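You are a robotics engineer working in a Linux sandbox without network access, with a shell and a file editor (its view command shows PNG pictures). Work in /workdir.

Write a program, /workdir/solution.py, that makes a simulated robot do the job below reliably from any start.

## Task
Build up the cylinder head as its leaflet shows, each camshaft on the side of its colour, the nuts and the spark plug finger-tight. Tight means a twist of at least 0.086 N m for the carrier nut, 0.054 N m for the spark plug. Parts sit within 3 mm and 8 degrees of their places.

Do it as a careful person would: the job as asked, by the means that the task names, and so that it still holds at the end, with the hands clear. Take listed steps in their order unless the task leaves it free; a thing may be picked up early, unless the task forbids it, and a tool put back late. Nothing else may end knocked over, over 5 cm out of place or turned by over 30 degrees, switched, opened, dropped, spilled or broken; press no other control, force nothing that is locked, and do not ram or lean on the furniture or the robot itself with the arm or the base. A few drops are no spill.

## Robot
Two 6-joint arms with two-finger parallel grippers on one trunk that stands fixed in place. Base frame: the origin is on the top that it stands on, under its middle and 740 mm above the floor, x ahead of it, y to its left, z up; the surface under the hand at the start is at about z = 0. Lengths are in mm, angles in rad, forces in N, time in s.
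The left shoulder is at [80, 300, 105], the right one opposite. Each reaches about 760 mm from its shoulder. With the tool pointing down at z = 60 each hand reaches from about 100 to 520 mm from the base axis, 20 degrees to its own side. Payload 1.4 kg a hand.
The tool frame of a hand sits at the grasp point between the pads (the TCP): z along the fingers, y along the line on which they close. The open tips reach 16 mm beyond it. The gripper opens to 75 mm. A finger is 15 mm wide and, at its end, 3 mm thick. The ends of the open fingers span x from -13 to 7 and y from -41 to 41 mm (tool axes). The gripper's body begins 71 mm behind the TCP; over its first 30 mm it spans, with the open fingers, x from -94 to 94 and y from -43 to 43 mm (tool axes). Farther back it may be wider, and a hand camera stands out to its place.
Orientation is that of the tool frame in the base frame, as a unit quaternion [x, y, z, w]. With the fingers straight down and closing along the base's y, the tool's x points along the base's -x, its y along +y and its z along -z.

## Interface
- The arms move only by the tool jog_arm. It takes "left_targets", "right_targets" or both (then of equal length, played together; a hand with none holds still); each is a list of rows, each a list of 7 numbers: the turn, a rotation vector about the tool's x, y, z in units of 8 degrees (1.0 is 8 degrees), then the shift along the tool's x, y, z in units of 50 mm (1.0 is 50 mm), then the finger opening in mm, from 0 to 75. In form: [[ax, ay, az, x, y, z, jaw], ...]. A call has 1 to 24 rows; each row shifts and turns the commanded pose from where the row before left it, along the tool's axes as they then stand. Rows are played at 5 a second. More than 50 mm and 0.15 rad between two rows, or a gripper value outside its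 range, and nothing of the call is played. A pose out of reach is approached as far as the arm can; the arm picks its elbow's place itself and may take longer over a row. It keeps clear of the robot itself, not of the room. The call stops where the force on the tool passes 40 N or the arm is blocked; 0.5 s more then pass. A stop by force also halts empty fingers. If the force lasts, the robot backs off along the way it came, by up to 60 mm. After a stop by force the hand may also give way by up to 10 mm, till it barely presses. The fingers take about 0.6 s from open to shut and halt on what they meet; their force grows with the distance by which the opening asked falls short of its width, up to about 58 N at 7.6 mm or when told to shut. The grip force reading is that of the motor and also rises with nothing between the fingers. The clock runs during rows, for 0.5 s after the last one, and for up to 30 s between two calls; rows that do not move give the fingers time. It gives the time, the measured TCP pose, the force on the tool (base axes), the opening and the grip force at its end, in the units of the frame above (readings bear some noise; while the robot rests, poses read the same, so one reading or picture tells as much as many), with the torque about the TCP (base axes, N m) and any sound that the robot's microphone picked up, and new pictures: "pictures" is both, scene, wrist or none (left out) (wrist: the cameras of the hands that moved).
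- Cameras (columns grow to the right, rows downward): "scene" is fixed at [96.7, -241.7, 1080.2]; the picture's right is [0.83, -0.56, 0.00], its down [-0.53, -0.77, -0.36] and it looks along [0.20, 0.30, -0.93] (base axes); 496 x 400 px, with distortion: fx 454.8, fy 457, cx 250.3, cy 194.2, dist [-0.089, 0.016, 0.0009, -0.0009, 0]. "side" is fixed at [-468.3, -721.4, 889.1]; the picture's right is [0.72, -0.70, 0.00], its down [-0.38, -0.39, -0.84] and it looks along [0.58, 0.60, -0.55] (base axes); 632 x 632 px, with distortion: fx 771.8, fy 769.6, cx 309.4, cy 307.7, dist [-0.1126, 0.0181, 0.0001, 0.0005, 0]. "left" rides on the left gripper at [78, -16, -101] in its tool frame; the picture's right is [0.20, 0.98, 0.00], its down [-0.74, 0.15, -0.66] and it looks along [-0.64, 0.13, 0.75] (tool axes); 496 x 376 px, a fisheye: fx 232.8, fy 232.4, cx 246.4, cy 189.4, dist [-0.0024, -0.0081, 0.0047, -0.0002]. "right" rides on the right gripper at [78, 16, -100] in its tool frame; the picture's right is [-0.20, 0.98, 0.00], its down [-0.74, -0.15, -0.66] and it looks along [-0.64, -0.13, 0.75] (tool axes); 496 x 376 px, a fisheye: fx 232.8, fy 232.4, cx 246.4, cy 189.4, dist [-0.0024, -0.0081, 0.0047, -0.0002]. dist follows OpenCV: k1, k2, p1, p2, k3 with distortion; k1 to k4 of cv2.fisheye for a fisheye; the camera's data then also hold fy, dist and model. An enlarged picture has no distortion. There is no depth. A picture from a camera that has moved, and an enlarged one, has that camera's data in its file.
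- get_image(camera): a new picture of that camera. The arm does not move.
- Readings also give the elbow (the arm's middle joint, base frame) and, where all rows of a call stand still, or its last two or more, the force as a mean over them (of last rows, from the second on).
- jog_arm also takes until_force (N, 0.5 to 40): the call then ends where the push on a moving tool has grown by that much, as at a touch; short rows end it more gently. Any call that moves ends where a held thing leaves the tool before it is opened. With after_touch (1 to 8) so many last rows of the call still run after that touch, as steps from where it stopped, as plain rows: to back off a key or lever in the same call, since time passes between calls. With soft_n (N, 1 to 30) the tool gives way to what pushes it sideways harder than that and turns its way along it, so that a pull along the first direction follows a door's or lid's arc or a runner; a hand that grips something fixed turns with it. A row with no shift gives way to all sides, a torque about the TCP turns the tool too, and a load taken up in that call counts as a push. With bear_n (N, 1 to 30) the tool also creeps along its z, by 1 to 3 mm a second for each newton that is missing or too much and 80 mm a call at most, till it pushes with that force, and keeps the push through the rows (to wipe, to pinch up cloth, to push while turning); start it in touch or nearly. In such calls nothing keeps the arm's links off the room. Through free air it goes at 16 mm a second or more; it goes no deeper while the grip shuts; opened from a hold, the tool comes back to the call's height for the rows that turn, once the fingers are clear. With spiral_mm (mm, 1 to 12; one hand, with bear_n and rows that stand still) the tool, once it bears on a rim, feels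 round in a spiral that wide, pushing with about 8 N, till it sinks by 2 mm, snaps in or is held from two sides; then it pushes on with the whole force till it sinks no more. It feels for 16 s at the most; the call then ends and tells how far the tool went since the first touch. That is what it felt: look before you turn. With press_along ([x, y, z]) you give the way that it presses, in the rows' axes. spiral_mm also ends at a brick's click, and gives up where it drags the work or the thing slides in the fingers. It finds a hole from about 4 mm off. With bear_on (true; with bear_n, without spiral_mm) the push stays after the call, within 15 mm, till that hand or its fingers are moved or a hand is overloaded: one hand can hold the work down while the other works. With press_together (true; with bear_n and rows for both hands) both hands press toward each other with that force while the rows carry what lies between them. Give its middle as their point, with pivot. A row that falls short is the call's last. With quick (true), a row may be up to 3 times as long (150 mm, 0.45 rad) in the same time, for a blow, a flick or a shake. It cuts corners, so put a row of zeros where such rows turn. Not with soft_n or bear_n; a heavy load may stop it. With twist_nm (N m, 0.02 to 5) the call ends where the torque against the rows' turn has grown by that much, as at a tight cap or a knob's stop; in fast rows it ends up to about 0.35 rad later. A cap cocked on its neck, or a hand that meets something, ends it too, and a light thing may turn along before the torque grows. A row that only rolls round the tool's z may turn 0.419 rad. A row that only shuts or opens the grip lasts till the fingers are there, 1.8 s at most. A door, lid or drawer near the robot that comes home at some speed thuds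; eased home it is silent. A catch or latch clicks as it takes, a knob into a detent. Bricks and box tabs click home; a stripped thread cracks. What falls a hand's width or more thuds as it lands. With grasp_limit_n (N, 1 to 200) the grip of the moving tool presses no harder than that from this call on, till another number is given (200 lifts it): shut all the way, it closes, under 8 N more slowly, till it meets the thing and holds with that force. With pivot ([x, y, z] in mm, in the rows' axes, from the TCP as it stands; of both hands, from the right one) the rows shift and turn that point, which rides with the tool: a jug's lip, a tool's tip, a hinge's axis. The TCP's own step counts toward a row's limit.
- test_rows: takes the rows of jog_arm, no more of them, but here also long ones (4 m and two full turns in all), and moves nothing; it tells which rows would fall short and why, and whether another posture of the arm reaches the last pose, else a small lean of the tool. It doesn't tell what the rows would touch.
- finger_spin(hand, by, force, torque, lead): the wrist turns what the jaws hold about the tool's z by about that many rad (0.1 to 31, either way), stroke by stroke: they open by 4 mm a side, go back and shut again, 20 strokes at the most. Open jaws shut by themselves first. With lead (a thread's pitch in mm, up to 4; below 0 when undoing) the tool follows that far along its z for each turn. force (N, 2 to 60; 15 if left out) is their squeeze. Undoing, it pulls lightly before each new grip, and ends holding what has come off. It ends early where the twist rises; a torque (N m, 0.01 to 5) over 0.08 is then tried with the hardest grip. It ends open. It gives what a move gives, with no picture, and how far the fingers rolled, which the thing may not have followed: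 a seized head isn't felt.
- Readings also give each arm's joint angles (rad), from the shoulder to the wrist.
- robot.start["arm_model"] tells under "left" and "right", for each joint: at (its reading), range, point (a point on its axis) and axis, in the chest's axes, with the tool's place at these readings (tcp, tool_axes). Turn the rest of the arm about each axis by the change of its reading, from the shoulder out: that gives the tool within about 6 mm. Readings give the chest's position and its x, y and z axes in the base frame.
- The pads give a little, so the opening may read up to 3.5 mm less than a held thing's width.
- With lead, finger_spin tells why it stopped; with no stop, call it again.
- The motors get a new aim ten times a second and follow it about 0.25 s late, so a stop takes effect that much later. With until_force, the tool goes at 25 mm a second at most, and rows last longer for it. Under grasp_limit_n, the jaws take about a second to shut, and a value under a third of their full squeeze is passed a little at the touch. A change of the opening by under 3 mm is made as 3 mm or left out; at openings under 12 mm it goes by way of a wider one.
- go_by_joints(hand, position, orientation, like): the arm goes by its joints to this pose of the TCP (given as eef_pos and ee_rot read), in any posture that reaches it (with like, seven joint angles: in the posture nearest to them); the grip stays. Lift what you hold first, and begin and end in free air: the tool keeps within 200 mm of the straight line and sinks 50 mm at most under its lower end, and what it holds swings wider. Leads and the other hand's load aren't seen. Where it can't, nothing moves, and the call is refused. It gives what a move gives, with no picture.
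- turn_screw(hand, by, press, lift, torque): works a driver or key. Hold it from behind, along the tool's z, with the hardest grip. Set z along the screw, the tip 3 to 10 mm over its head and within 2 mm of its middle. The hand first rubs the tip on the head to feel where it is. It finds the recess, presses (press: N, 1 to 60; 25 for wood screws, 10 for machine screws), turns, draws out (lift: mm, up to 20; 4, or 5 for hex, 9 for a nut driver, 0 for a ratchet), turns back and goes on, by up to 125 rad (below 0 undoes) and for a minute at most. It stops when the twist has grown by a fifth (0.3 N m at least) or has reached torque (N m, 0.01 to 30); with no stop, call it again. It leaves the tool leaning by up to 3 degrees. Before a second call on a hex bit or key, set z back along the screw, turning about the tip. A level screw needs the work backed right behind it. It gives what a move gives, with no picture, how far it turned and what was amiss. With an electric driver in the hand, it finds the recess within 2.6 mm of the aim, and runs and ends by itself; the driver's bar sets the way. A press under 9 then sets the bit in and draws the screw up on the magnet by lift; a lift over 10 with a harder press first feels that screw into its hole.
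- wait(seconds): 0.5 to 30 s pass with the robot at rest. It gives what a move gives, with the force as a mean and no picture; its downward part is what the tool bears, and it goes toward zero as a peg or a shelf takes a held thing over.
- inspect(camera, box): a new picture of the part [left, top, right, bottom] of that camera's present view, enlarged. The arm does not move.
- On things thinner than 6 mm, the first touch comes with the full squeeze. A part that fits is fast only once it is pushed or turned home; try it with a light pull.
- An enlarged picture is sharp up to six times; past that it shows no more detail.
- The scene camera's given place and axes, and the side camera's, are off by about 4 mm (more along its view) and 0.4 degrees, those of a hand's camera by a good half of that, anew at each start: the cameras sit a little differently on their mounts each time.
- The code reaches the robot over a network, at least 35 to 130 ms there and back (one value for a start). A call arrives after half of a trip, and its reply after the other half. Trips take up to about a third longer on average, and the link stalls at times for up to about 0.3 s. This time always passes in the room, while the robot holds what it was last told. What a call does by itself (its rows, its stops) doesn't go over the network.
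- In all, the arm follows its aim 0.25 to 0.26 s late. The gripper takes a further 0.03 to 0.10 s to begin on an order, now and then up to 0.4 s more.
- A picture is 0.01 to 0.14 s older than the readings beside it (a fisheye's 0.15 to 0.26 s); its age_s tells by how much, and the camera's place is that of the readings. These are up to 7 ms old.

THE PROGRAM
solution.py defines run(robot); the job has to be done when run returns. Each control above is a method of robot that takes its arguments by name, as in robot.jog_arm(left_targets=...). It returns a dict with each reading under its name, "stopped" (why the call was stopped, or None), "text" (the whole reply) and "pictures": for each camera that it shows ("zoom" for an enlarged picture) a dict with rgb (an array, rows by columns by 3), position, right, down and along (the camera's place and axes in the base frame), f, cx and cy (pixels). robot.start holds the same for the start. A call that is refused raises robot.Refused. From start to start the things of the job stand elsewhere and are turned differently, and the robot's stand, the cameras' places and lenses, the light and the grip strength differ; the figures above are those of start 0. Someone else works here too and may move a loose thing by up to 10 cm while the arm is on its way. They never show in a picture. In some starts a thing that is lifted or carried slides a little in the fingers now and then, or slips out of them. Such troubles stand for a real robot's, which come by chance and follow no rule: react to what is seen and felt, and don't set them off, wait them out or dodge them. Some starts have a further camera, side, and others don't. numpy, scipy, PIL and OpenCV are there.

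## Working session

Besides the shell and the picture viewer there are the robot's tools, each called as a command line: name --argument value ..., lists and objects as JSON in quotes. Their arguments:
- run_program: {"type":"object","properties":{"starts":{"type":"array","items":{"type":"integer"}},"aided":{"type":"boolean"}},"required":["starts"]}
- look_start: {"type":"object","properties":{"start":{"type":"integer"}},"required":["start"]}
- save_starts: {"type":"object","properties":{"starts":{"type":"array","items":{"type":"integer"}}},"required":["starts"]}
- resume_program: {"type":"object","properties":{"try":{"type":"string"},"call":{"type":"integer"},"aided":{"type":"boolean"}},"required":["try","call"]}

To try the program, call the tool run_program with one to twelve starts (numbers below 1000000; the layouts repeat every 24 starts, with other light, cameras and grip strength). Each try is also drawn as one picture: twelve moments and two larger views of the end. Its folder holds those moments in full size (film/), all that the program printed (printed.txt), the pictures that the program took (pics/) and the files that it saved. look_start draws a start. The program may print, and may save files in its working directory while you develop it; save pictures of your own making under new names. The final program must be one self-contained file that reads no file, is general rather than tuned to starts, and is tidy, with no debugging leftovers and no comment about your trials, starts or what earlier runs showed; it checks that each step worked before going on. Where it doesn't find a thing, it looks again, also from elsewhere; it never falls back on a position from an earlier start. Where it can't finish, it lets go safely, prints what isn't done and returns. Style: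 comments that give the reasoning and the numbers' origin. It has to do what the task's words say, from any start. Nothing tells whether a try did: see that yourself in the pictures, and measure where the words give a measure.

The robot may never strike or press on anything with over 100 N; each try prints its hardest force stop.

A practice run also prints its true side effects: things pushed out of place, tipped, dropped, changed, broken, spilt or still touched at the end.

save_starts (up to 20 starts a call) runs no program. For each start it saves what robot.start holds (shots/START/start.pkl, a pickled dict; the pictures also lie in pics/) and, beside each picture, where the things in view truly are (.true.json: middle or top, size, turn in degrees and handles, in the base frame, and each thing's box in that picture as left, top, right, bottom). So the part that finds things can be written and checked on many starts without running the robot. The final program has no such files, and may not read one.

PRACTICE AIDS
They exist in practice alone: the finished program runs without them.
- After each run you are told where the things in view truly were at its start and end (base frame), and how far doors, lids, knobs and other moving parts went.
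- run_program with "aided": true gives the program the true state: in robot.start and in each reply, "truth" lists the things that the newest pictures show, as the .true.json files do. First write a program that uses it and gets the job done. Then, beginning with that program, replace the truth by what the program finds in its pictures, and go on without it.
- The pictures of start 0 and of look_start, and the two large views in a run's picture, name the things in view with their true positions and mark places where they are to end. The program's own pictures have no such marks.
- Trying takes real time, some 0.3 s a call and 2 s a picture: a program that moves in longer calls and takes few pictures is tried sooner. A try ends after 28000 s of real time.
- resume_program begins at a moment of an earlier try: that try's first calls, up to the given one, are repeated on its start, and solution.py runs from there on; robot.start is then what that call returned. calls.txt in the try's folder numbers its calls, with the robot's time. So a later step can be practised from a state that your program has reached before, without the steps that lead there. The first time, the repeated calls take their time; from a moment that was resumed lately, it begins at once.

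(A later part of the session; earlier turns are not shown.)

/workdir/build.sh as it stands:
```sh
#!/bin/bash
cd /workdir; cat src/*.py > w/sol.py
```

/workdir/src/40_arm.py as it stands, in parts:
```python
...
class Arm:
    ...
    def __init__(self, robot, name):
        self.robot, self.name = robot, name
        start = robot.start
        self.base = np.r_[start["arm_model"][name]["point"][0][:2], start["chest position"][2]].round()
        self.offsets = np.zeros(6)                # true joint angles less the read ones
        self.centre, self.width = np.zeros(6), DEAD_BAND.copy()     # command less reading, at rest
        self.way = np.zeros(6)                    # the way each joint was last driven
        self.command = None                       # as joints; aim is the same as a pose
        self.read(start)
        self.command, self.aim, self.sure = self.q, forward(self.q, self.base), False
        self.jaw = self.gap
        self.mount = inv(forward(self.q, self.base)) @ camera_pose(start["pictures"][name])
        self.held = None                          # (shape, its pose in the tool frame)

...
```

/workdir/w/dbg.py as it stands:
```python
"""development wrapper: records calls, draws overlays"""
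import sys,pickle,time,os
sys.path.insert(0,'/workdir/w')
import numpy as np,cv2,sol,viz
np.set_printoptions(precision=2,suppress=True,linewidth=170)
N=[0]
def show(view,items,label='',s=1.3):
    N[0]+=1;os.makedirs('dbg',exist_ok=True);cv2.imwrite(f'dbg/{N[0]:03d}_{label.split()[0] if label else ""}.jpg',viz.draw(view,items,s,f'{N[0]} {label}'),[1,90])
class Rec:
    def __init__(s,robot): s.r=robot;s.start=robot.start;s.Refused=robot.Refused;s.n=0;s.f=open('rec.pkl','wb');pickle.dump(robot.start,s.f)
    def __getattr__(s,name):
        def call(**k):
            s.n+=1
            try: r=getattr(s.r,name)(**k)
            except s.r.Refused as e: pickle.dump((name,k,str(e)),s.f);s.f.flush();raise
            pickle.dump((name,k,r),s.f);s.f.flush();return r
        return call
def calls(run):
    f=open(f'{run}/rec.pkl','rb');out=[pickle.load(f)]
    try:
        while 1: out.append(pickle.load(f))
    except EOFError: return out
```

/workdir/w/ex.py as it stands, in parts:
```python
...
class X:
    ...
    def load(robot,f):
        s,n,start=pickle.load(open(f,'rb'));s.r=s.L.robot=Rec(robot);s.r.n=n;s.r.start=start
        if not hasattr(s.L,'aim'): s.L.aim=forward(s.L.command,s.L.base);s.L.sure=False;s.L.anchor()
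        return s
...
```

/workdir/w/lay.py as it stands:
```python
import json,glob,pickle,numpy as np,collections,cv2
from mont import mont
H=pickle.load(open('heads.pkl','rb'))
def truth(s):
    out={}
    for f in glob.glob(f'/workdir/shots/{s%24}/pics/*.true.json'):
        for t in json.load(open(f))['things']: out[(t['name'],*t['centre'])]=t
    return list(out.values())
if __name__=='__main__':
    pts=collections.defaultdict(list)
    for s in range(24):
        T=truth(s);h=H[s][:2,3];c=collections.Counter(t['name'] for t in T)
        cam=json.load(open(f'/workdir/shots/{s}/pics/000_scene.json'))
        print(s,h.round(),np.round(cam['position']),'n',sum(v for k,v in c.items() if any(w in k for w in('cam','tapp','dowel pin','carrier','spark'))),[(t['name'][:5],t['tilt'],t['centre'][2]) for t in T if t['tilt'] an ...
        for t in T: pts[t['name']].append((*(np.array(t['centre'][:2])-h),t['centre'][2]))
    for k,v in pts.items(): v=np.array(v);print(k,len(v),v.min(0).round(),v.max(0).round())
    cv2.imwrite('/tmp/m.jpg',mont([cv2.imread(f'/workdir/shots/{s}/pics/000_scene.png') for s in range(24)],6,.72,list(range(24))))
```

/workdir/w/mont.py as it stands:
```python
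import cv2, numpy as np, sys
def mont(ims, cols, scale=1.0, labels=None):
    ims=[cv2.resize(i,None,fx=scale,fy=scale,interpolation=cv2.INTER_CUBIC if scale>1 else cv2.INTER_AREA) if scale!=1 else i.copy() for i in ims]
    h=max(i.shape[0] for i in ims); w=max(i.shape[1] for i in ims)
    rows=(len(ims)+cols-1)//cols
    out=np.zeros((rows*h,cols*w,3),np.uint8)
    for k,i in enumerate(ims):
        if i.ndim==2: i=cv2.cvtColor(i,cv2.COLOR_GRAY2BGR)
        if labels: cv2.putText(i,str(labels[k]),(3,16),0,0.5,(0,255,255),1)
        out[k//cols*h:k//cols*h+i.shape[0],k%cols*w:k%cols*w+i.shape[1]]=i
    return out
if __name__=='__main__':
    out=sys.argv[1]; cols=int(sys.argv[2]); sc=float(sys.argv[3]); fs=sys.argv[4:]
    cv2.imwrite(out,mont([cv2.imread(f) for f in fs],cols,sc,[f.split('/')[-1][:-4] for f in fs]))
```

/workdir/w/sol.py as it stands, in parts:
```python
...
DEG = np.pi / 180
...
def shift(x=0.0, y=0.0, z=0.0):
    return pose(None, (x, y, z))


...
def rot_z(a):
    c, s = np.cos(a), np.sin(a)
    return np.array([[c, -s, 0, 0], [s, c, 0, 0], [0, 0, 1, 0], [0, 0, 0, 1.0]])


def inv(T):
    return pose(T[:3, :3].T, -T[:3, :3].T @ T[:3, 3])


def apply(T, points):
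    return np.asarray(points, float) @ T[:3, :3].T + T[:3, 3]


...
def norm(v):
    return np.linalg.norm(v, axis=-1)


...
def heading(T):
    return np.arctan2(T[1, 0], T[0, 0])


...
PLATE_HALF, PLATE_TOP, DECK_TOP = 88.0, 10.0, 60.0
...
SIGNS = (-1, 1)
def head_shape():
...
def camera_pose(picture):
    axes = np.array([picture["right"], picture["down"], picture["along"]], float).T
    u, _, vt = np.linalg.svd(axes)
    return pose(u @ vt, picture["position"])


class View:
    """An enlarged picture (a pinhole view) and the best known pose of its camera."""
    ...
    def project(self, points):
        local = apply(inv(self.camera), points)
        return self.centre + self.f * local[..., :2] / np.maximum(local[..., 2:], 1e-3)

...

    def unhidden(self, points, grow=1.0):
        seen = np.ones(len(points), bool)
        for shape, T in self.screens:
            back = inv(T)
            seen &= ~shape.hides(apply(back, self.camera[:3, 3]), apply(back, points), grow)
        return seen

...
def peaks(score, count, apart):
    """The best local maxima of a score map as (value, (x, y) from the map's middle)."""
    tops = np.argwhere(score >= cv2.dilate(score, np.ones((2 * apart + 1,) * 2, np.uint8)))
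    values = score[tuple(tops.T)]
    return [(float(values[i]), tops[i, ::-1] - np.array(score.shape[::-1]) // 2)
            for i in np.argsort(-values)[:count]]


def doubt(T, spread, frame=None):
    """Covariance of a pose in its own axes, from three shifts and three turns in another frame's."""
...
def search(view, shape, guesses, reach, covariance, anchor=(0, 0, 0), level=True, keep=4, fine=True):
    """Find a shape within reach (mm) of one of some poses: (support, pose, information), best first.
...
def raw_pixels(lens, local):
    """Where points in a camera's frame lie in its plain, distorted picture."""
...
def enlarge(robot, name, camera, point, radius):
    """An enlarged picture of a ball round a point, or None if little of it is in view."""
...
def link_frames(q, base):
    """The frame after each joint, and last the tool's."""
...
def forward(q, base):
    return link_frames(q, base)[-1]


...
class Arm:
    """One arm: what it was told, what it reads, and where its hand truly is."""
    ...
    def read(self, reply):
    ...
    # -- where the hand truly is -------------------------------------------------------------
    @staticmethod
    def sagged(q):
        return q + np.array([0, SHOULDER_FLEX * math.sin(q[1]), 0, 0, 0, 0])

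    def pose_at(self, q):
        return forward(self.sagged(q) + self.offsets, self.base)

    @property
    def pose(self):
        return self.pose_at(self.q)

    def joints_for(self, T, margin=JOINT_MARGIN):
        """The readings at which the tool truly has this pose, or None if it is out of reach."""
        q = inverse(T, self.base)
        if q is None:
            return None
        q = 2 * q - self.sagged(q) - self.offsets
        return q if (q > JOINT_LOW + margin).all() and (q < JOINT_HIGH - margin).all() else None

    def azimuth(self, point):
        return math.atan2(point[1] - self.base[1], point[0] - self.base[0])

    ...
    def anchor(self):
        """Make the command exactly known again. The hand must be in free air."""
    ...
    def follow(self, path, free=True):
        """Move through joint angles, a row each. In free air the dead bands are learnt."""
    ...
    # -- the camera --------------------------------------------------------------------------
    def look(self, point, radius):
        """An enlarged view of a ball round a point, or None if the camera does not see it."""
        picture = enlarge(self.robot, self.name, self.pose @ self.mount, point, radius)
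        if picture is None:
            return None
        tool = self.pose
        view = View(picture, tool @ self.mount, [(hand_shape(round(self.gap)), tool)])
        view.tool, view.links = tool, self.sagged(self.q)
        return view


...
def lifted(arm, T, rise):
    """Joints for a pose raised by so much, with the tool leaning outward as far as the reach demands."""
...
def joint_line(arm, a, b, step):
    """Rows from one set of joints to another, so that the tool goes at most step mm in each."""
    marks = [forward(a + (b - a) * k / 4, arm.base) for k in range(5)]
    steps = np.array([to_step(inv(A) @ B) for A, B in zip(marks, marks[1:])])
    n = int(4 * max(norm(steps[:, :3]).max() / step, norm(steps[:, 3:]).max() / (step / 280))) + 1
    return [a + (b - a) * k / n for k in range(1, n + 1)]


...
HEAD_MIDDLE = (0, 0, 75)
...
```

View /tmp/m.jpg

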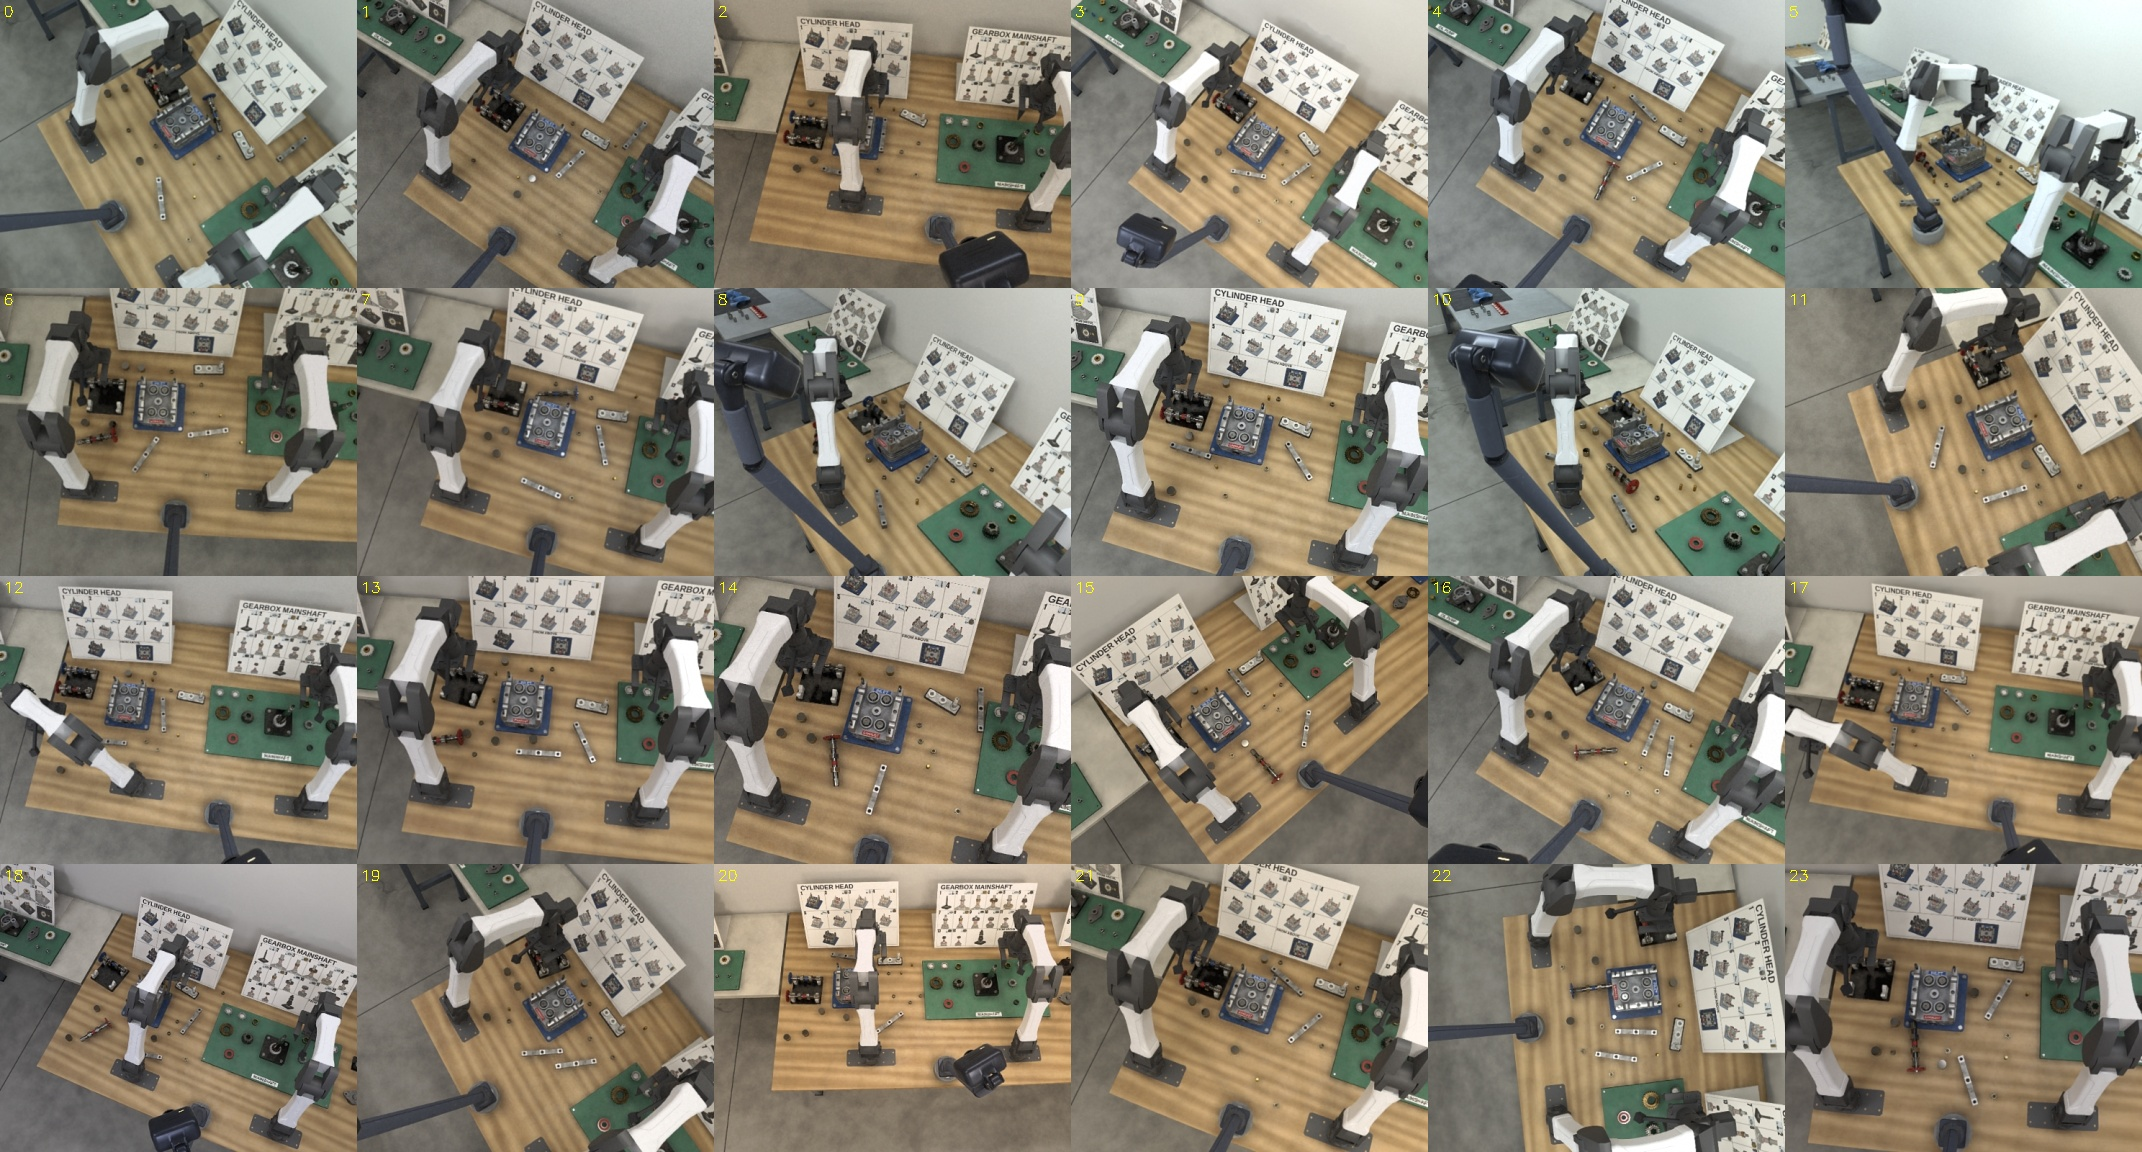

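```bash
cd /workdir/w && python3 - <<'E'
from lay import *
for s in range(24):
    for t in truth(s):
        if t['name'] in('camshaft rest','pin stand'): print(s,t)
import pickle
for s in range(24):
    d=pickle.load(open(f'../shots/{s}/start.pkl','rb'));print(s,d['left_eef_pos'],d['right_eef_pos'],list(d['pictures']),d['chest position'],np.round(d['arm_model']['left']['point'][0]))
print({k:v for k,v in d['pictures']['scene'].items() if k!='rgb'})
E
sed -n 1,6p ../runs/022_start9/calls.txt | cut -c1-300
```

```text
11 {'name': 'camshaft rest', 'centre': [415.0, 300.0, 16.0], 'size': [132.0, 132.0, 31.0], 'yaw': -88.0, 'tilt': 0, 'foot_top_z': [0.0, 31.0], 'box': [187, 61, 341, 205]}
18 {'name': 'pin stand', 'centre': [496.0, 243.0, 12.0], 'size': [112.0, 38.0, 23.0], 'yaw': -103.0, 'tilt': 0, 'foot_top_z': [0.0, 23.0], 'box': [144, 93, 253, 165]}
0 [398.2, 291.8, 115.8] [401.1, -292.1, 122.3] ['scene', 'right', 'left', 'side'] [0.0, -0.1, 105.1] [ 60. 300. -41.]
1 [398.4, 292.7, 115.6] [398.9, -293.3, 122.0] ['scene', 'right', 'left', 'side'] [0.1, 0.1, 105.0] [ 60. 300. -41.]
2 [397.9, 292.0, 111.3] [400.1, -292.5, 118.8] ['scene', 'right', 'left', 'side'] [0.1, -0.0, 105.2] [ 60. 300. -41.]
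3 [400.3, 292.6, 116.1] [399.1, -293.0, 122.6] ['scene', 'right', 'left', 'side'] [0.2, 0.0, 104.9] [ 60. 300. -41.]
4 [399.9, 291.7, 115.1] [399.8, -292.8, 122.9] ['scene', 'right', 'left', 'side'] [0.1, 0.1, 105.0] [ 60. 300. -41.]
5 [400.6, 292.6, 116.1] [400.0, -295.2, 123.2] ['scene', 'right', 'left', 'side'] [0.2, 0.1, 104.9] [ 60. 300. -41.]
6 [400.2, 293.1, 115.3] [399.8, -293.0, 122.5] ['scene', 'right', 'left', 'side'] [0.2, 0.1, 105.0] [ 60. 300. -41.]
7 [399.5, 292.7, 115.7] [400.9, -292.5, 122.7] ['scene', 'right', 'left', 'side'] [-0.2, 0.2, 104.9] [ 60. 300. -41.]
8 [191.4, 622.7, 114.5] [398.7, -292.3, 123.3] ['scene', 'right', 'left', 'side'] [0.0, -0.1, 104.9] [ 60. 300. -41.]
9 [399.2, 291.6, 115.6] [399.0, -292.8, 122.8] ['scene', 'right', 'left', 'side'] [0.1, -0.0, 105.0] [ 60. 300. -41.]
10 [191.0, 619.1, 117.1] [399.2, -293.7, 122.9] ['scene', 'right', 'left', 'side'] [-0.1, 0.2, 104.9] [ 60. 300. -41.]
11 [399.5, 292.0, 106.7] [397.7, -293.1, 126.3] ['scene', 'right', 'left', 'side'] [0.1, 0.0, 105.1] [ 60. 300. -41.]
12 [190.7, 616.7, 114.5] [399.3, -292.8, 123.0] ['scene', 'right', 'left', 'side'] [-0.0, -0.1, 105.0] [ 60. 300. -41.]
13 [399.6, 293.5, 115.5] [399.7, -292.8, 123.0] ['scene', 'right', 'left', 'side'] [0.1, -0.1, 104.9] [ 60. 300. -41.]
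14 [400.5, 291.9, 115.8] [399.2, -292.2, 122.5] ['scene', 'right', 'left', 'side'] [0.1, -0.0, 104.9] [ 60. 300. -41.]
15 [399.5, 293.4, 114.8] [399.6, -293.1, 122.6] ['scene', 'right', 'left', 'side'] [0.0, 0.0, 105.0] [ 60. 300. -41.]
16 [399.6, 292.1, 114.9] [400.2, -291.7, 122.3] ['scene', 'right', 'left', 'side'] [0.1, -0.2, 105.1] [ 60. 300. -41.]
17 [93.4, 643.6, 117.1] [399.1, -293.6, 124.4] ['scene', 'right', 'left', 'side'] [0.0, -0.0, 105.2] [ 60. 300. -41.]
18 [444.2, 286.8, 114.6] [398.1, -292.9, 127.0] ['scene', 'right', 'left', 'side'] [-0.0, 0.0, 104.9] [ 60. 300. -41.]
19 [396.4, 292.5, 115.9] [399.3, -292.3, 122.5] ['scene', 'right', 'left', 'side'] [-0.0, 0.1, 105.1] [ 60. 300. -41.]
20 [439.2, 287.7, 122.5] [399.7, -292.1, 122.9] ['scene', 'right', 'left', 'side'] [0.1, -0.1, 105.1] [ 60. 300. -41.]
21 [398.5, 291.8, 116.5] [400.1, -293.4, 123.3] ['scene', 'right', 'left', 'side'] [-0.1, 0.1, 105.0] [ 60. 300. -41.]
22 [398.9, 291.5, 114.8] [400.1, -292.6, 122.4] ['scene', 'right', 'left', 'side'] [-0.1, 0.0, 105.0] [ 60. 300. -41.]
23 [398.6, 291.5, 115.6] [399.0, -293.7, 122.6] ['scene', 'right', 'left', 'side'] [-0.1, -0.1, 105.1] [ 60. 300. -41.]
{'position': array([  85.3,  -25.7, 1007.6]), 'right': array([ 0.0659, -0.9978,  0.    ]), 'down': array([-0.962 , -0.0635, -0.2657]), 'along': array([ 0.2652,  0.0175, -0.964 ]), 'f': 489.4, 'cx': 250.3, 'cy': 194.2, 'fy': 491.8, 'dist': array([-0.089 ,  0.016 ,  0.0009, -0.0009,  0.    ]), 'model': 'radial', 'age_s': 0.026}
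1 2.0 s go_by_joints
2 4.8 s jog_arm
3 4.9 s inspect
4 5.2 s inspect
5 9.1 s jog_arm
6 9.1 s inspect
```

```bash
cd /workdir && cat > src/60_survey.py <<'E'


# ---------------------------------------------------------------------------
# Finding things.
# ---------------------------------------------------------------------------
HEAD = head_shape()


class FixedCamera:
    def __init__(self, robot, name):
        self.robot, self.name = robot, name
        self.camera = camera_pose(robot.start["pictures"][name])

    def look(self, point, radius):
        picture = enlarge(self.robot, self.name, self.camera, point, radius)
        return picture and View(picture, self.camera)


def grid(xs, ys, z=0.0):
    return np.stack([*np.meshgrid(xs, ys, indexing="ij"), np.full((len(xs), len(ys)), z)], axis=-1)


def blueness(rgb):
    """From -1 for pure red to 1 for pure blue; the 30 quiets the grain in the dark."""
    rgb = np.asarray(rgb, float)
    return (rgb[..., 2] - rgb[..., 0]) / (rgb[..., 2] + rgb[..., 0] + 30)


def blue_places(eye):
    """Where within the arms' reach a camera sees something like the head's blue base plate."""
    picture = eye.robot.get_image(camera=eye.name)["pictures"][eye.name]
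    points = grid(np.arange(100, 701, 5), np.arange(-750, 751, 5), PLATE_TOP)
    pixels = raw_pixels(picture, apply(inv(eye.camera), points)).astype(np.float32)
    blue = np.clip(blueness(cv2.remap(picture["rgb"], pixels, None, cv2.INTER_LINEAR)) - 0.15, 0, 0.15)
    # Only the plate's border shows: between squares of about 195 and 115 mm.
    score = cv2.boxFilter(blue, -1, (39, 39), normalize=False) - cv2.boxFilter(blue, -1, (23, 23), normalize=False)
    middle = np.array(score.shape) // 2
    return [points[tuple(middle + offset[::-1])]
            for value, offset in peaks(cv2.GaussianBlur(score, (0, 0), 3).astype(np.float32), 3, 20) if value > 1]


def label_balance(view, head):
    """Above 0 where the label on the head's +x side is the bluer one."""
    return sum(a * view.colours(apply(head, grid(a * np.arange(61, 70, 2), np.arange(-22, 23, 4), DECK_TOP)),
                                blueness).mean() for a in SIGNS)


def spot_head(eye):
    """The head's pose as one camera sees it, or None."""
    for place in blue_places(eye):
        view = eye.look(place + (0, 0, 50), 190)
        if view is None:
            continue
        guesses = [shift(*place[:2]) @ rot_z(a * DEG) for a in range(-88, 92, 4)]
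        support, head, _ = search(view, HEAD, guesses, 70, lambda T: doubt(T, [15, 15, 0.1, 0.002, 0.002, 0.06]),
                                  HEAD_MIDDLE)[0]
        print("HEAD", eye.name, round(support, 2), head[:2, 3].round(), round(heading(head) / DEG, 1), round(label_balance(view, head), 2))
        if support > 0.45:
            return head if label_balance(view, head) > 0 else head @ rot_z(np.pi)
    return None


def tiles(eye, points, radius):
    """Middles of as few enlarged pictures of this radius as show all of some points that are in view."""
    lens = eye.robot.start["pictures"][eye.name]
    local = apply(inv(eye.camera), points)
    pixels = raw_pixels(lens, local)
    shown = (local[:, 2] > 0) & ((pixels > 4) & (pixels < np.array(lens["rgb"].shape[1::-1]) - 4)).all(axis=1)
    points, pixels = points[shown], pixels[shown]
    # The pictures overlap, so that a thing on a border is whole in one of them.
    covers = np.abs(pixels[:, None] - pixels).max(axis=2, initial=0) < 0.85 * radius * lens["f"] / norm(local[shown])[:, None]
    left, middles = np.ones(len(points), bool), []
    while left.any():
        # Points that few pictures can show count for more, or they would be left for pictures of their own.
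        best = np.argmax(covers[:, left] @ (1.0 / covers[:, left].sum(axis=0)) ** 2)
        middles.append(points[best])
        left &= ~covers[best]
    return middles
E
python3 - <<'E'
s=open('/workdir/src/30_view.py').read()
s=s.replace('''    def unhidden(self''','''    def colours(self, points, measure):
        """A measure of the colour at each of some points; 0 outside the picture."""
        pixels = self.project(np.reshape(points, (1, -1, 3))).astype(np.float32)
        return measure(cv2.remap(self.rgb, pixels, None, cv2.INTER_LINEAR)[0])

    def unhidden(self''')
open('/workdir/src/30_view.py','w').write(s)
s=open('/workdir/src/40_arm.py').read()
s=s.replace('''    def look(self, point, radius):
        """An enlarged view of a ball round a point, or None if the camera does not see it."""
        picture = enlarge(self.robot, self.name, self.pose @ self.mount, point, radius)''','''    @property
    def camera(self):
        return self.pose @ self.mount

    def look(self, point, radius):
        """An enlarged view of a ball round a point, or None if the camera does not see it."""
        picture = enlarge(self.robot, self.name, self.camera, point, radius)''')
open('/workdir/src/40_arm.py','w').write(s)
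E
./build.sh; cd w; python3 - <<'E'
from sol import *
b=np.array([60,300,105.])
for q in ([2.1,0.2,1.2,1.3,0,0],[2.1,0.3,1.1,1.2,0,0],[2.1,-.1,1.3,1.4,0,0],[0,-.2,1.2,1.5,0,0]):
    print([F[:3,3].round().tolist() for F in link_frames(np.array(q),b)][2:],forward(np.array(q),b)[2,2])
E
cat > /workdir/solution.py <<'E'
import sys; sys.path.insert(0,'/workdir/w')
from dbg import *
from sol import *
def run(robot):
    t0=time.time();r=Rec(robot);arms=[Arm(r,n) for n in('left','right')]
    for A,s in zip(arms,(1,-1)):
        T=A.pose;A.follow([lifted(A,T,z) for z in range(15,130,15)]);A.anchor()
        q=np.array([A.q[0],-.2,1.3,1.45,0,0]);p=np.array([s*2.1,.2,1.2,1.3,0,0]);m=q.copy();m[0]=s*1.7
        A.follow(joint_line(A,A.q,q,36)+joint_line(A,q,m,40)+joint_line(A,m,p,36))
    eye=FixedCamera(r,'scene');head=spot_head(eye)
    if head is None: return
    P=grid(np.arange(-300,281,30),np.arange(-340,316,30),10).reshape(-1,3)
    P=P[~((P[:,0]>210)&(P[:,1]>-225)&(P[:,1]<200))&(np.abs(P[:,:2]).max(1)>70)]
    V=[enlarge(r,'scene',eye.camera,p,150) for p in tiles(eye,apply(head,P),150)]
    pickle.dump((head,V),open('tiles.pkl','wb'));print(len(V),r.n,time.strftime('%X',time.gmtime(t0)),time.strftime('%X'))
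E
```

```text
[[23.0, 363.0, 364.0], [-93.0, 562.0, 465.0], [-109.0, 589.0, 398.0], [-109.0, 589.0, 398.0], [-125.0, 616.0, 228.0]] -0.9040721420170611
[[11.0, 385.0, 357.0], [-106.0, 584.0, 458.0], [-125.0, 617.0, 395.0], [-125.0, 617.0, 395.0], [-150.0, 659.0, 229.0]] -0.8568887533689472
[[63.0, 295.0, 368.0], [-41.0, 473.0, 512.0], [-60.0, 506.0, 449.0], [-60.0, 506.0, 449.0], [-85.0, 547.0, 284.0]] -0.8568887533689472
[[28.0, 300.0, 364.0], [201.0, 300.0, 547.0], [246.0, 300.0, 487.0], [246.0, 300.0, 487.0], [310.0, 300.0, 328.0]] -0.8011436155469336
```

run_program --starts '[0,2,5,8]'

```text
start 0: the program ran to its end; ended at 29 s after 22 calls; force stops 0; side effects: none; picture: runs/024_start0/film.png
truly, at the start (base frame, mm): blue inlet camshaft middle [490.0, 107.0, 18.0], turned -109.0 degrees; red exhaust camshaft middle [371.0, 313.0, 34.0], turned -95.0 degrees; bucket tappet middle [577.0, 384.0, 11.0], turned 123.0 degrees; bucket tappet middle [173.0, 110.0, 11.0], turned 6.0 degrees; bucket tappet middle [214.0, 401.0, 11.0], turned 178.0 degrees; bucket tappet middle [278.0, 384.0, 11.0], turned -106.0 degrees; dowel pin middle [321.0, -3.0, 12.0], turned -107.0 degrees; cam carrier middle [637.0, -156.0, 9.0], turned -88.0 degrees; dowel pin middle [255.0, -98.0, 12.0], turned -17.0 degrees; cam carrier middle [162.0, -38.0, 9.0], turned -27.0 degrees; carrier nut middle [162.0, -196.0, 6.0], turned -83.0 degrees; carrier nut middle [248.0, 128.0, 6.0], turned -142.0 degrees; carrier nut middle [407.0, -32.0, 6.0], turned -116.0 degrees; carrier nut middle [202.0, 233.0, 6.0], turned 136.0 degrees; spark plug middle [498.0, -82.0, 48.0], turned -101.0 degrees; double sliding gear middle [370.0, -330.0, 29.0], turned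 -90.0 degrees
truly, at the end (base frame, mm): blue inlet camshaft middle [490.0, 107.0, 18.0], turned -109.0 degrees; red exhaust camshaft middle [371.0, 313.0, 34.0], turned -95.0 degrees; bucket tappet middle [577.0, 384.0, 11.0], turned 123.0 degrees; bucket tappet middle [173.0, 110.0, 11.0], turned 6.0 degrees; bucket tappet middle [214.0, 401.0, 11.0], turned 178.0 degrees; bucket tappet middle [278.0, 384.0, 11.0], turned -106.0 degrees; dowel pin middle [321.0, -3.0, 12.0], turned -107.0 degrees; cam carrier middle [637.0, -156.0, 9.0], turned -88.0 degrees; dowel pin middle [255.0, -98.0, 12.0], turned -17.0 degrees; cam carrier middle [162.0, -38.0, 9.0], turned -27.0 degrees; carrier nut middle [162.0, -196.0, 6.0], turned -83.0 degrees; carrier nut middle [248.0, 128.0, 6.0], turned -142.0 degrees; carrier nut middle [407.0, -32.0, 6.0], turned -116.0 degrees; carrier nut middle [202.0, 233.0, 6.0], turned 136.0 degrees; spark plug middle [498.0, -82.0, 48.0], turned -101.0 degrees
HEAD scene 0.91 [363. 134.] 0.3 0.46
12 22 00:20:14 00:20:28

start 2: the program ran to its end; ended at 29 s after 19 calls; force stops 0; side effects: none; picture: runs/024_start2/film.png
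truly, at the start (base frame, mm): blue inlet camshaft middle [353.0, 529.0, 34.0], turned -92.0 degrees; red exhaust camshaft middle [269.0, 532.0, 34.0], turned -92.0 degrees; bucket tappet middle [446.0, 319.0, 11.0], turned 4.0 degrees; bucket tappet middle [199.0, 478.0, 11.0], turned -165.0 degrees; bucket tappet middle [158.0, 535.0, 11.0], turned -59.0 degrees; bucket tappet middle [435.0, 543.0, 11.0], turned -24.0 degrees; dowel pin middle [333.0, 407.0, 22.0], turned -141.0 degrees; cam carrier middle [161.0, 372.0, 9.0], turned 173.0 degrees; dowel pin middle [442.0, 205.0, 12.0], turned -92.0 degrees; cam carrier middle [328.0, 233.0, 9.0], turned -90.0 degrees; carrier nut middle [189.0, 236.0, 6.0], turned -136.0 degrees; carrier nut middle [311.0, 95.0, 6.0], turned 51.0 degrees; carrier nut middle [269.0, 156.0, 6.0], turned -64.0 degrees; carrier nut middle [184.0, 95.0, 6.0], turned -34.0 degrees; spark plug middle [402.0, 88.0, 48.0], turned -111.0 degrees; gearbox mainshaft middle [315.0, -250.0, 104.0], turned -90.0 degrees
truly, at the end (base frame, mm): blue inlet camshaft middle [353.0, 529.0, 34.0], turned -92.0 degrees; red exhaust camshaft middle [269.0, 532.0, 34.0], turned -92.0 degrees; bucket tappet middle [446.0, 319.0, 11.0], turned 4.0 degrees; bucket tappet middle [199.0, 478.0, 11.0], turned -165.0 degrees; bucket tappet middle [158.0, 535.0, 11.0], turned -59.0 degrees; bucket tappet middle [435.0, 543.0, 11.0], turned -24.0 degrees; dowel pin middle [333.0, 407.0, 22.0], turned -141.0 degrees; cam carrier middle [161.0, 372.0, 9.0], turned 173.0 degrees; dowel pin middle [442.0, 205.0, 12.0], turned -92.0 degrees; cam carrier middle [328.0, 233.0, 9.0], turned -90.0 degrees; carrier nut middle [189.0, 236.0, 6.0], turned -136.0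 degrees; carrier nut middle [311.0, 95.0, 6.0], turned 51.0 degrees; carrier nut middle [269.0, 156.0, 6.0], turned -64.0 degrees; carrier nut middle [184.0, 95.0, 6.0], turned -34.0 degrees; spark plug middle [402.0, 88.0, 48.0], turned -111.0 degrees; end cover middle [245.0, -610.0, 14.0], turned -90.0 degrees
HEAD scene 0.91 [320. 318.] -0.3 0.44
9 19 00:20:14 00:20:27

start 5: the program ran to its end; ended at 28 s after 19 calls; force stops 0; side effects: none; picture: runs/024_start5/film.png
truly, at the start (base frame, mm): blue inlet camshaft middle [400.0, 419.0, 34.0], turned -91.0 degrees; red exhaust camshaft middle [180.0, 300.0, 18.0], turned -97.0 degrees; bucket tappet middle [213.0, 415.0, 11.0], turned -138.0 degrees; bucket tappet middle [476.0, 492.0, 11.0], turned 79.0 degrees; bucket tappet middle [453.0, 163.0, 11.0], turned -118.0 degrees; bucket tappet middle [242.0, 472.0, 11.0], turned 172.0 degrees; dowel pin middle [470.0, 318.0, 12.0], turned 66.0 degrees; cam carrier middle [215.0, 77.0, 9.0], turned -85.0 degrees; dowel pin middle [151.0, 203.0, 12.0], turned 153.0 degrees; cam carrier middle [46.0, 130.0, 9.0], turned 55.0 degrees; carrier nut middle [458.0, 94.0, 6.0], turned 88.0 degrees; carrier nut middle [394.0, 87.0, 6.0], turned 30.0 degrees; carrier nut middle [178.0, 159.0, 6.0], turned -13.0 degrees; carrier nut middle [340.0, 47.0, 6.0], turned 35.0 degrees; spark plug middle [459.0, -29.0, 48.0], turned -97.0 degrees; bronze bush middle [405.0, -238.0, 20.0], turned -90.0 degrees
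truly, at the end (base frame, mm): blue inlet camshaft middle [400.0, 419.0, 34.0], turned -91.0 degrees; red exhaust camshaft middle [180.0, 300.0, 18.0], turned -97.0 degrees; bucket tappet middle [213.0, 415.0, 11.0], turned -138.0 degrees; bucket tappet middle [476.0, 492.0, 11.0], turned 79.0 degrees; bucket tappet middle [453.0, 163.0, 11.0], turned -118.0 degrees; bucket tappet middle [242.0, 472.0, 11.0], turned 172.0 degrees; dowel pin middle [470.0, 318.0, 12.0], turned 66.0 degrees; cam carrier middle [215.0, 77.0, 9.0], turned -85.0 degrees; dowel pin middle [151.0, 203.0, 12.0], turned 153.0 degrees; cam carrier middle [46.0, 130.0, 9.0], turned 55.0 degrees; carrier nut middle [458.0, 94.0, 6.0], turned 88.0 degrees; carrier nut middle [394.0, 87.0, 6.0], turned 30.0 degrees; carrier nut middle [178.0, 159.0, 6.0], turned -13.0 degrees; carrier nut middle [340.0, 47.0, 6.0], turned 35.0 degrees; spark plug middle [459.0, -29.0, 48.0], turned -97.0 degrees; end cover middle [245.0, -710.0, 14.0], turned -90.0 degrees
HEAD scene 0.8 [311. 242.] 0.1 0.23
9 19 00:20:14 00:20:26

start 8: the program ran to its end; ended at 24 s after 19 calls; force stops 0; side effects: none; picture: runs/024_start8/film.png
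truly, at the start (base frame, mm): blue inlet camshaft middle [408.0, 583.0, 34.0], turned -91.0 degrees; red exhaust camshaft middle [142.0, 580.0, 18.0], turned -123.0 degrees; bucket tappet middle [129.0, 415.0, 11.0], turned -154.0 degrees; bucket tappet middle [532.0, 572.0, 11.0], turned 158.0 degrees; bucket tappet middle [486.0, 642.0, 11.0], turned 162.0 degrees; bucket tappet middle [248.0, 385.0, 11.0], turned 170.0 degrees; dowel pin middle [267.0, 134.0, 12.0], turned 27.0 degrees; cam carrier middle [384.0, 229.0, 9.0], turned 112.0 degrees; dowel pin middle [414.0, 477.0, 12.0], turned 97.0 degrees; cam carrier middle [161.0, 182.0, 9.0], turned 156.0 degrees; carrier nut middle [568.0, 97.0, 6.0], turned 92.0 degrees; carrier nut middle [536.0, 148.0, 6.0], turned -67.0 degrees; carrier nut middle [423.0, 139.0, 6.0], turned 51.0 degrees; carrier nut middle [243.0, 283.0, 6.0], turned -54.0 degrees; spark plug middle [487.0, 142.0, 48.0], turned -90.0 degrees; gearbox mainshaft middle [365.0, -200.0, 104.0], turned -90.0 degrees
truly, at the end (base frame, mm): blue inlet camshaft middle [408.0, 583.0, 34.0], turned -91.0 degrees; red exhaust camshaft middle [142.0, 580.0, 18.0], turned -123.0 degrees; bucket tappet middle [129.0, 415.0, 11.0], turned -154.0 degrees; bucket tappet middle [532.0, 572.0, 11.0], turned 158.0 degrees; bucket tappet middle [486.0, 642.0, 11.0], turned 162.0 degrees; bucket tappet middle [248.0, 385.0, 11.0], turned 170.0 degrees; dowel pin middle [267.0, 134.0, 12.0], turned 27.0 degrees; cam carrier middle [384.0, 229.0, 9.0], turned 112.0 degrees; dowel pin middle [414.0, 477.0, 12.0], turned 97.0 degrees; cam carrier middle [161.0, 182.0, 9.0], turned 156.0 degrees; carrier nut middle [568.0, 97.0, 6.0], turned 92.0 degrees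; carrier nut middle [536.0, 148.0, 6.0], turned -67.0 degrees; carrier nut middle [423.0, 139.0, 6.0], turned 51.0 degrees; carrier nut middle [243.0, 283.0, 6.0], turned -54.0 degrees; spark plug middle [487.0, 142.0, 48.0], turned -90.0 degrees
HEAD scene 0.85 [363. 379.] 0.1 0.38
9 19 00:20:14 00:20:25
```

run_program --starts '[7,17,18,22]'

```text
start 7: the program ran to its end; ended at 27 s after 21 calls; force stops 0; side effects: none; picture: runs/025_start7/film.png
truly, at the start (base frame, mm): blue inlet camshaft middle [493.0, 71.0, 18.0], turned 104.0 degrees; red exhaust camshaft middle [398.0, 259.0, 34.0], turned -89.0 degrees; bucket tappet middle [231.0, 222.0, 11.0], turned -71.0 degrees; bucket tappet middle [251.0, 356.0, 11.0], turned -137.0 degrees; bucket tappet middle [315.0, 214.0, 11.0], turned -86.0 degrees; bucket tappet middle [282.0, 268.0, 11.0], turned -176.0 degrees; dowel pin middle [560.0, -204.0, 12.0], turned -165.0 degrees; cam carrier middle [158.0, 45.0, 9.0], turned -8.0 degrees; dowel pin middle [253.0, -185.0, 12.0], turned 96.0 degrees; cam carrier middle [353.0, -119.0, 9.0], turned -67.0 degrees; carrier nut middle [374.0, -33.0, 6.0], turned -54.0 degrees; carrier nut middle [515.0, -48.0, 6.0], turned 28.0 degrees; carrier nut middle [533.0, 89.0, 6.0], turned -1.0 degrees; carrier nut middle [154.0, -62.0, 6.0], turned -132.0 degrees; spark plug middle [473.0, -172.0, 48.0], turned -83.0 degrees; large golden gear middle [377.0, -285.0, 19.0], turned -90.0 degrees
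truly, at the end (base frame, mm): blue inlet camshaft middle [493.0, 71.0, 18.0], turned 104.0 degrees; red exhaust camshaft middle [398.0, 259.0, 34.0], turned -89.0 degrees; bucket tappet middle [231.0, 222.0, 11.0], turned -71.0 degrees; bucket tappet middle [251.0, 356.0, 11.0], turned -137.0 degrees; bucket tappet middle [315.0, 214.0, 11.0], turned -86.0 degrees; bucket tappet middle [282.0, 268.0, 11.0], turned -176.0 degrees; dowel pin middle [560.0, -204.0, 12.0], turned -165.0 degrees; cam carrier middle [158.0, 45.0, 9.0], turned -8.0 degrees; dowel pin middle [253.0, -185.0, 12.0], turned 96.0 degrees; cam carrier middle [353.0, -119.0, 9.0], turned -67.0 degrees; carrier nut middle [374.0, -33.0, 6.0], turned -54.0 degrees; carrier nut middle [515.0, -48.0, 6.0], turned 28.0 degrees; carrier nut middle [533.0, 89.0, 6.0], turned -1.0 degrees; carrier nut middle [154.0, -62.0, 6.0], turned -132.0 degrees; spark plug middle [473.0, -172.0, 48.0], turned -83.0 degrees
HEAD scene 0.87 [368.  79.] -0.2 0.43
11 21 00:20:53 00:21:07

start 17: the program crashed; ended at 0 s after 1 calls; force stops 0; side effects: none; picture: runs/025_start17/film.png
truly, at the start (base frame, mm): blue inlet camshaft middle [424.0, 604.0, 34.0], turned -93.0 degrees; red exhaust camshaft middle [340.0, 609.0, 34.0], turned -93.0 degrees; bucket tappet middle [493.0, 499.0, 11.0], turned -158.0 degrees; bucket tappet middle [292.0, 208.0, 11.0], turned 75.0 degrees; bucket tappet middle [123.0, 559.0, 11.0], turned -126.0 degrees; bucket tappet middle [327.0, 483.0, 11.0], turned 76.0 degrees; dowel pin middle [201.0, 347.0, 12.0], turned 29.0 degrees; cam carrier middle [188.0, 432.0, 9.0], turned 95.0 degrees; cam carrier middle [399.0, 218.0, 9.0], turned -38.0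 degrees; carrier nut middle [191.0, 127.0, 6.0], turned -124.0 degrees; carrier nut middle [280.0, 253.0, 6.0], turned 82.0 degrees; carrier nut middle [503.0, 340.0, 6.0], turned 0.0 degrees; carrier nut middle [257.0, 368.0, 6.0], turned 50.0 degrees; spark plug middle [499.0, 208.0, 48.0], turned -88.0 degrees; gearbox mainshaft middle [365.0, -200.0, 104.0], turned -90.0 degrees; black gear middle [377.0, -415.0, 19.0], turned -90.0 degrees
truly, at the end (base frame, mm): blue inlet camshaft middle [424.0, 604.0, 34.0], turned -93.0 degrees; red exhaust camshaft middle [340.0, 609.0, 34.0], turned -93.0 degrees; bucket tappet middle [493.0, 499.0, 11.0], turned -158.0 degrees; bucket tappet middle [292.0, 208.0, 11.0], turned 75.0 degrees; bucket tappet middle [123.0, 559.0, 11.0], turned -126.0 degrees; bucket tappet middle [327.0, 483.0, 11.0], turned 76.0 degrees; dowel pin middle [201.0, 347.0, 12.0], turned 29.0 degrees; cam carrier middle [188.0, 432.0, 9.0], turned 95.0 degrees; cam carrier middle [399.0, 218.0, 9.0], turned -38.0 degrees; carrier nut middle [191.0, 127.0, 6.0], turned -124.0 degrees; carrier nut middle [280.0, 253.0, 6.0], turned 82.0 degrees; carrier nut middle [503.0, 340.0, 6.0], turned 0.0 degrees; carrier nut middle [257.0, 368.0, 6.0], turned 50.0 degrees; spark plug middle [499.0, 208.0, 48.0], turned -88.0 degrees; gearbox mainshaft middle [365.0, -200.0, 104.0], turned -90.0 degrees; black gear middle [377.0, -415.0, 19.0], turned -90.0 degrees
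Traceback (most recent call last):
  File "solution.py", line 7, in run
    T=A.pose;A.follow([lifted(A,T,z) for z in range(15,130,15)]);A.anchor()
             ~~~~~~~~^^^^^^^^^^^^^^^^^^^^^^^^^^^^^^^^^^^^^^^^^^^
  File "/workdir/w/sol.py", line 802, in follow
    self.play(commands + commands[-1:] * 2 + [path[-1] + self.centre + HOLD * self.way * self.width])
    ~~~~~~~~~^^^^^^^^^^^^^^^^^^^^^^^^^^^^^^^^^^^^^^^^^^^^^^^^^^^^^^^^^^^^^^^^^^^^^^^^^^^^^^^^^^^^^^^^
  File "/workdir/w/sol.py", line 772, in play
    reply = self.robot.jog_arm(**{self.name + "_targets": rows[k:k + 24]}, **options)
  File "/workdir/w/dbg.py", line 14, in call
    try: r=getattr(s.r,name)(**k)
           ~~~~~~~~~~~~~~~~~^^^^^
Refused: 75.1 is not a number from 0 to 75

start 18: the program ran to its end; ended at 25 s after 20 calls; force stops 0; side effects: none; picture: runs/025_start18/film.png
truly, at the start (base frame, mm): blue inlet camshaft middle [482.0, 602.0, 34.0], turned -102.0 degrees; red exhaust camshaft middle [163.0, 531.0, 18.0], turned 144.0 degrees; bucket tappet middle [502.0, 453.0, 11.0], turned -160.0 degrees; bucket tappet middle [228.0, 287.0, 11.0], turned 170.0 degrees; bucket tappet middle [95.0, 626.0, 11.0], turned 138.0 degrees; bucket tappet middle [261.0, 576.0, 11.0], turned 112.0 degrees; dowel pin middle [476.0, 335.0, 12.0], turned 96.0 degrees; cam carrier middle [150.0, 291.0, 9.0], turned -169.0 degrees; dowel pin middle [235.0, 358.0, 12.0], turned -42.0 degrees; cam carrier middle [361.0, 169.0, 9.0], turned 75.0 degrees; carrier nut middle [339.0, 225.0, 6.0], turned -27.0 degrees; carrier nut middle [543.0, 86.0, 6.0], turned 119.0 degrees; carrier nut middle [275.0, 238.0, 6.0], turned -129.0 degrees; carrier nut middle [196.0, 130.0, 6.0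], turned -102.0 degrees; spark plug middle [487.0, 206.0, 48.0], turned -103.0 degrees; pin stand middle [496.0, 243.0, 12.0], turned -103.0 degrees
truly, at the end (base frame, mm): blue inlet camshaft middle [482.0, 602.0, 34.0], turned -102.0 degrees; red exhaust camshaft middle [163.0, 531.0, 18.0], turned 144.0 degrees; bucket tappet middle [502.0, 453.0, 11.0], turned -160.0 degrees; bucket tappet middle [228.0, 287.0, 11.0], turned 170.0 degrees; bucket tappet middle [95.0, 626.0, 11.0], turned 138.0 degrees; bucket tappet middle [261.0, 576.0, 11.0], turned 112.0 degrees; dowel pin middle [476.0, 335.0, 12.0], turned 96.0 degrees; cam carrier middle [150.0, 291.0, 9.0], turned -169.0 degrees; dowel pin middle [235.0, 358.0, 12.0], turned -42.0 degrees; cam carrier middle [361.0, 169.0, 9.0], turned 75.0 degrees; carrier nut middle [339.0, 225.0, 6.0], turned -27.0 degrees; carrier nut middle [543.0, 86.0, 6.0], turned 119.0 degrees; carrier nut middle [275.0, 238.0, 6.0], turned -129.0 degrees; carrier nut middle [196.0, 130.0, 6.0], turned -102.0 degrees; spark plug middle [487.0, 206.0, 48.0], turned -103.0 degrees
HEAD scene 0.92 [377. 370.] 0.3 0.55
10 20 00:20:53 00:21:05

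start 22: the program ran to its end; ended at 28 s after 20 calls; force stops 0; side effects: none; picture: runs/025_start22/film.png
truly, at the start (base frame, mm): blue inlet camshaft middle [222.0, 107.0, 23.0], turned 2.0 degrees; red exhaust camshaft middle [428.0, 309.0, 34.0], turned -86.0 degrees; bucket tappet middle [503.0, 94.0, 11.0], turned 148.0 degrees; bucket tappet middle [246.0, 201.0, 11.0], turned 28.0 degrees; bucket tappet middle [197.0, 317.0, 11.0], turned -35.0 degrees; bucket tappet middle [139.0, 7.0, 11.0], turned 49.0 degrees; dowel pin middle [417.0, -140.0, 12.0], turned -156.0 degrees; cam carrier middle [354.0, -56.0, 9.0], turned -99.0 degrees; dowel pin middle [515.0, 15.0, 12.0], turned -34.0 degrees; cam carrier middle [279.0, -129.0, 9.0], turned 75.0 degrees; carrier nut middle [243.0, -25.0, 6.0], turned -154.0 degrees; carrier nut middle [168.0, -99.0, 6.0], turned 97.0 degrees; carrier nut middle [256.0, -187.0, 6.0], turned -99.0 degrees; carrier nut middle [130.0, 194.0, 6.0], turned 24.0 degrees; spark plug middle [483.0, -118.0, 48.0], turned -107.0 degrees; large golden gear middle [377.0, -285.0, 19.0], turned -90.0 degrees
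truly, at the end (base frame, mm): blue inlet camshaft middle [222.0, 107.0, 23.0], turned 2.0 degrees; red exhaust camshaft middle [428.0, 309.0, 34.0], turned -86.0 degrees; bucket tappet middle [503.0, 94.0, 11.0], turned 148.0 degrees; bucket tappet middle [246.0, 201.0, 11.0], turned 28.0 degrees; bucket tappet middle [197.0, 317.0, 11.0], turned -35.0 degrees; bucket tappet middle [139.0, 7.0, 11.0], turned 49.0 degrees; dowel pin middle [417.0, -140.0, 12.0], turned -156.0 degrees; cam carrier middle [354.0, -56.0, 9.0], turned -99.0 degrees; dowel pin middle [515.0, 15.0, 12.0], turned -34.0 degrees; cam carrier middle [279.0, -129.0, 9.0], turned 75.0 degrees; carrier nut middle [243.0, -25.0, 6.0], turned -154.0 degrees; carrier nut middle [168.0, -99.0, 6.0], turned 97.0 degrees; carrier nut middle [256.0, -187.0, 6.0], turned -99.0 degrees; carrier nut middle [130.0, 194.0, 6.0], turned 24.0 degrees; spark plug middle [483.0, -118.0, 48.0], turned -107.0 degrees
HEAD scene 0.92 [358.  79.] -0.1 0.48
10 20 00:20:52 00:21:05
```

```bash
cd /workdir && sed -i 's/self.jaw = self.gap$/self.jaw = min(self.gap, 75.0)/' src/40_arm.py && ./build.sh && cd w && python3 - <<'E'
import pickle,cv2
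from mont import mont
ims=[]
for r,idx in(('025_start18',(0,1,2,3)),('024_start5',(0,1,2,3)),('025_start7',(0,1,2,3))):
    h,V=pickle.load(open(f'../runs/{r}/tiles.pkl','rb'));ims+=[V[i]['rgb'][:,:,::-1].copy() for i in idx];print([v['rgb'].shape[:2] for v in V])
cv2.imwrite('/tmp/m.jpg',mont(ims,4))
E
```

```text
[(394, 496), (394, 496), (394, 496), (394, 496), (394, 496), (394, 496), (394, 496), (394, 496), (394, 496), (394, 496)]
[(394, 496), (394, 496), (394, 496), (394, 496), (394, 496), (394, 496), (394, 496), (394, 496), (394, 496)]
[(394, 496), (394, 496), (394, 496), (394, 496), (394, 496), (394, 496), (394, 496), (394, 496), (394, 496), (394, 496), (394, 496)]
```

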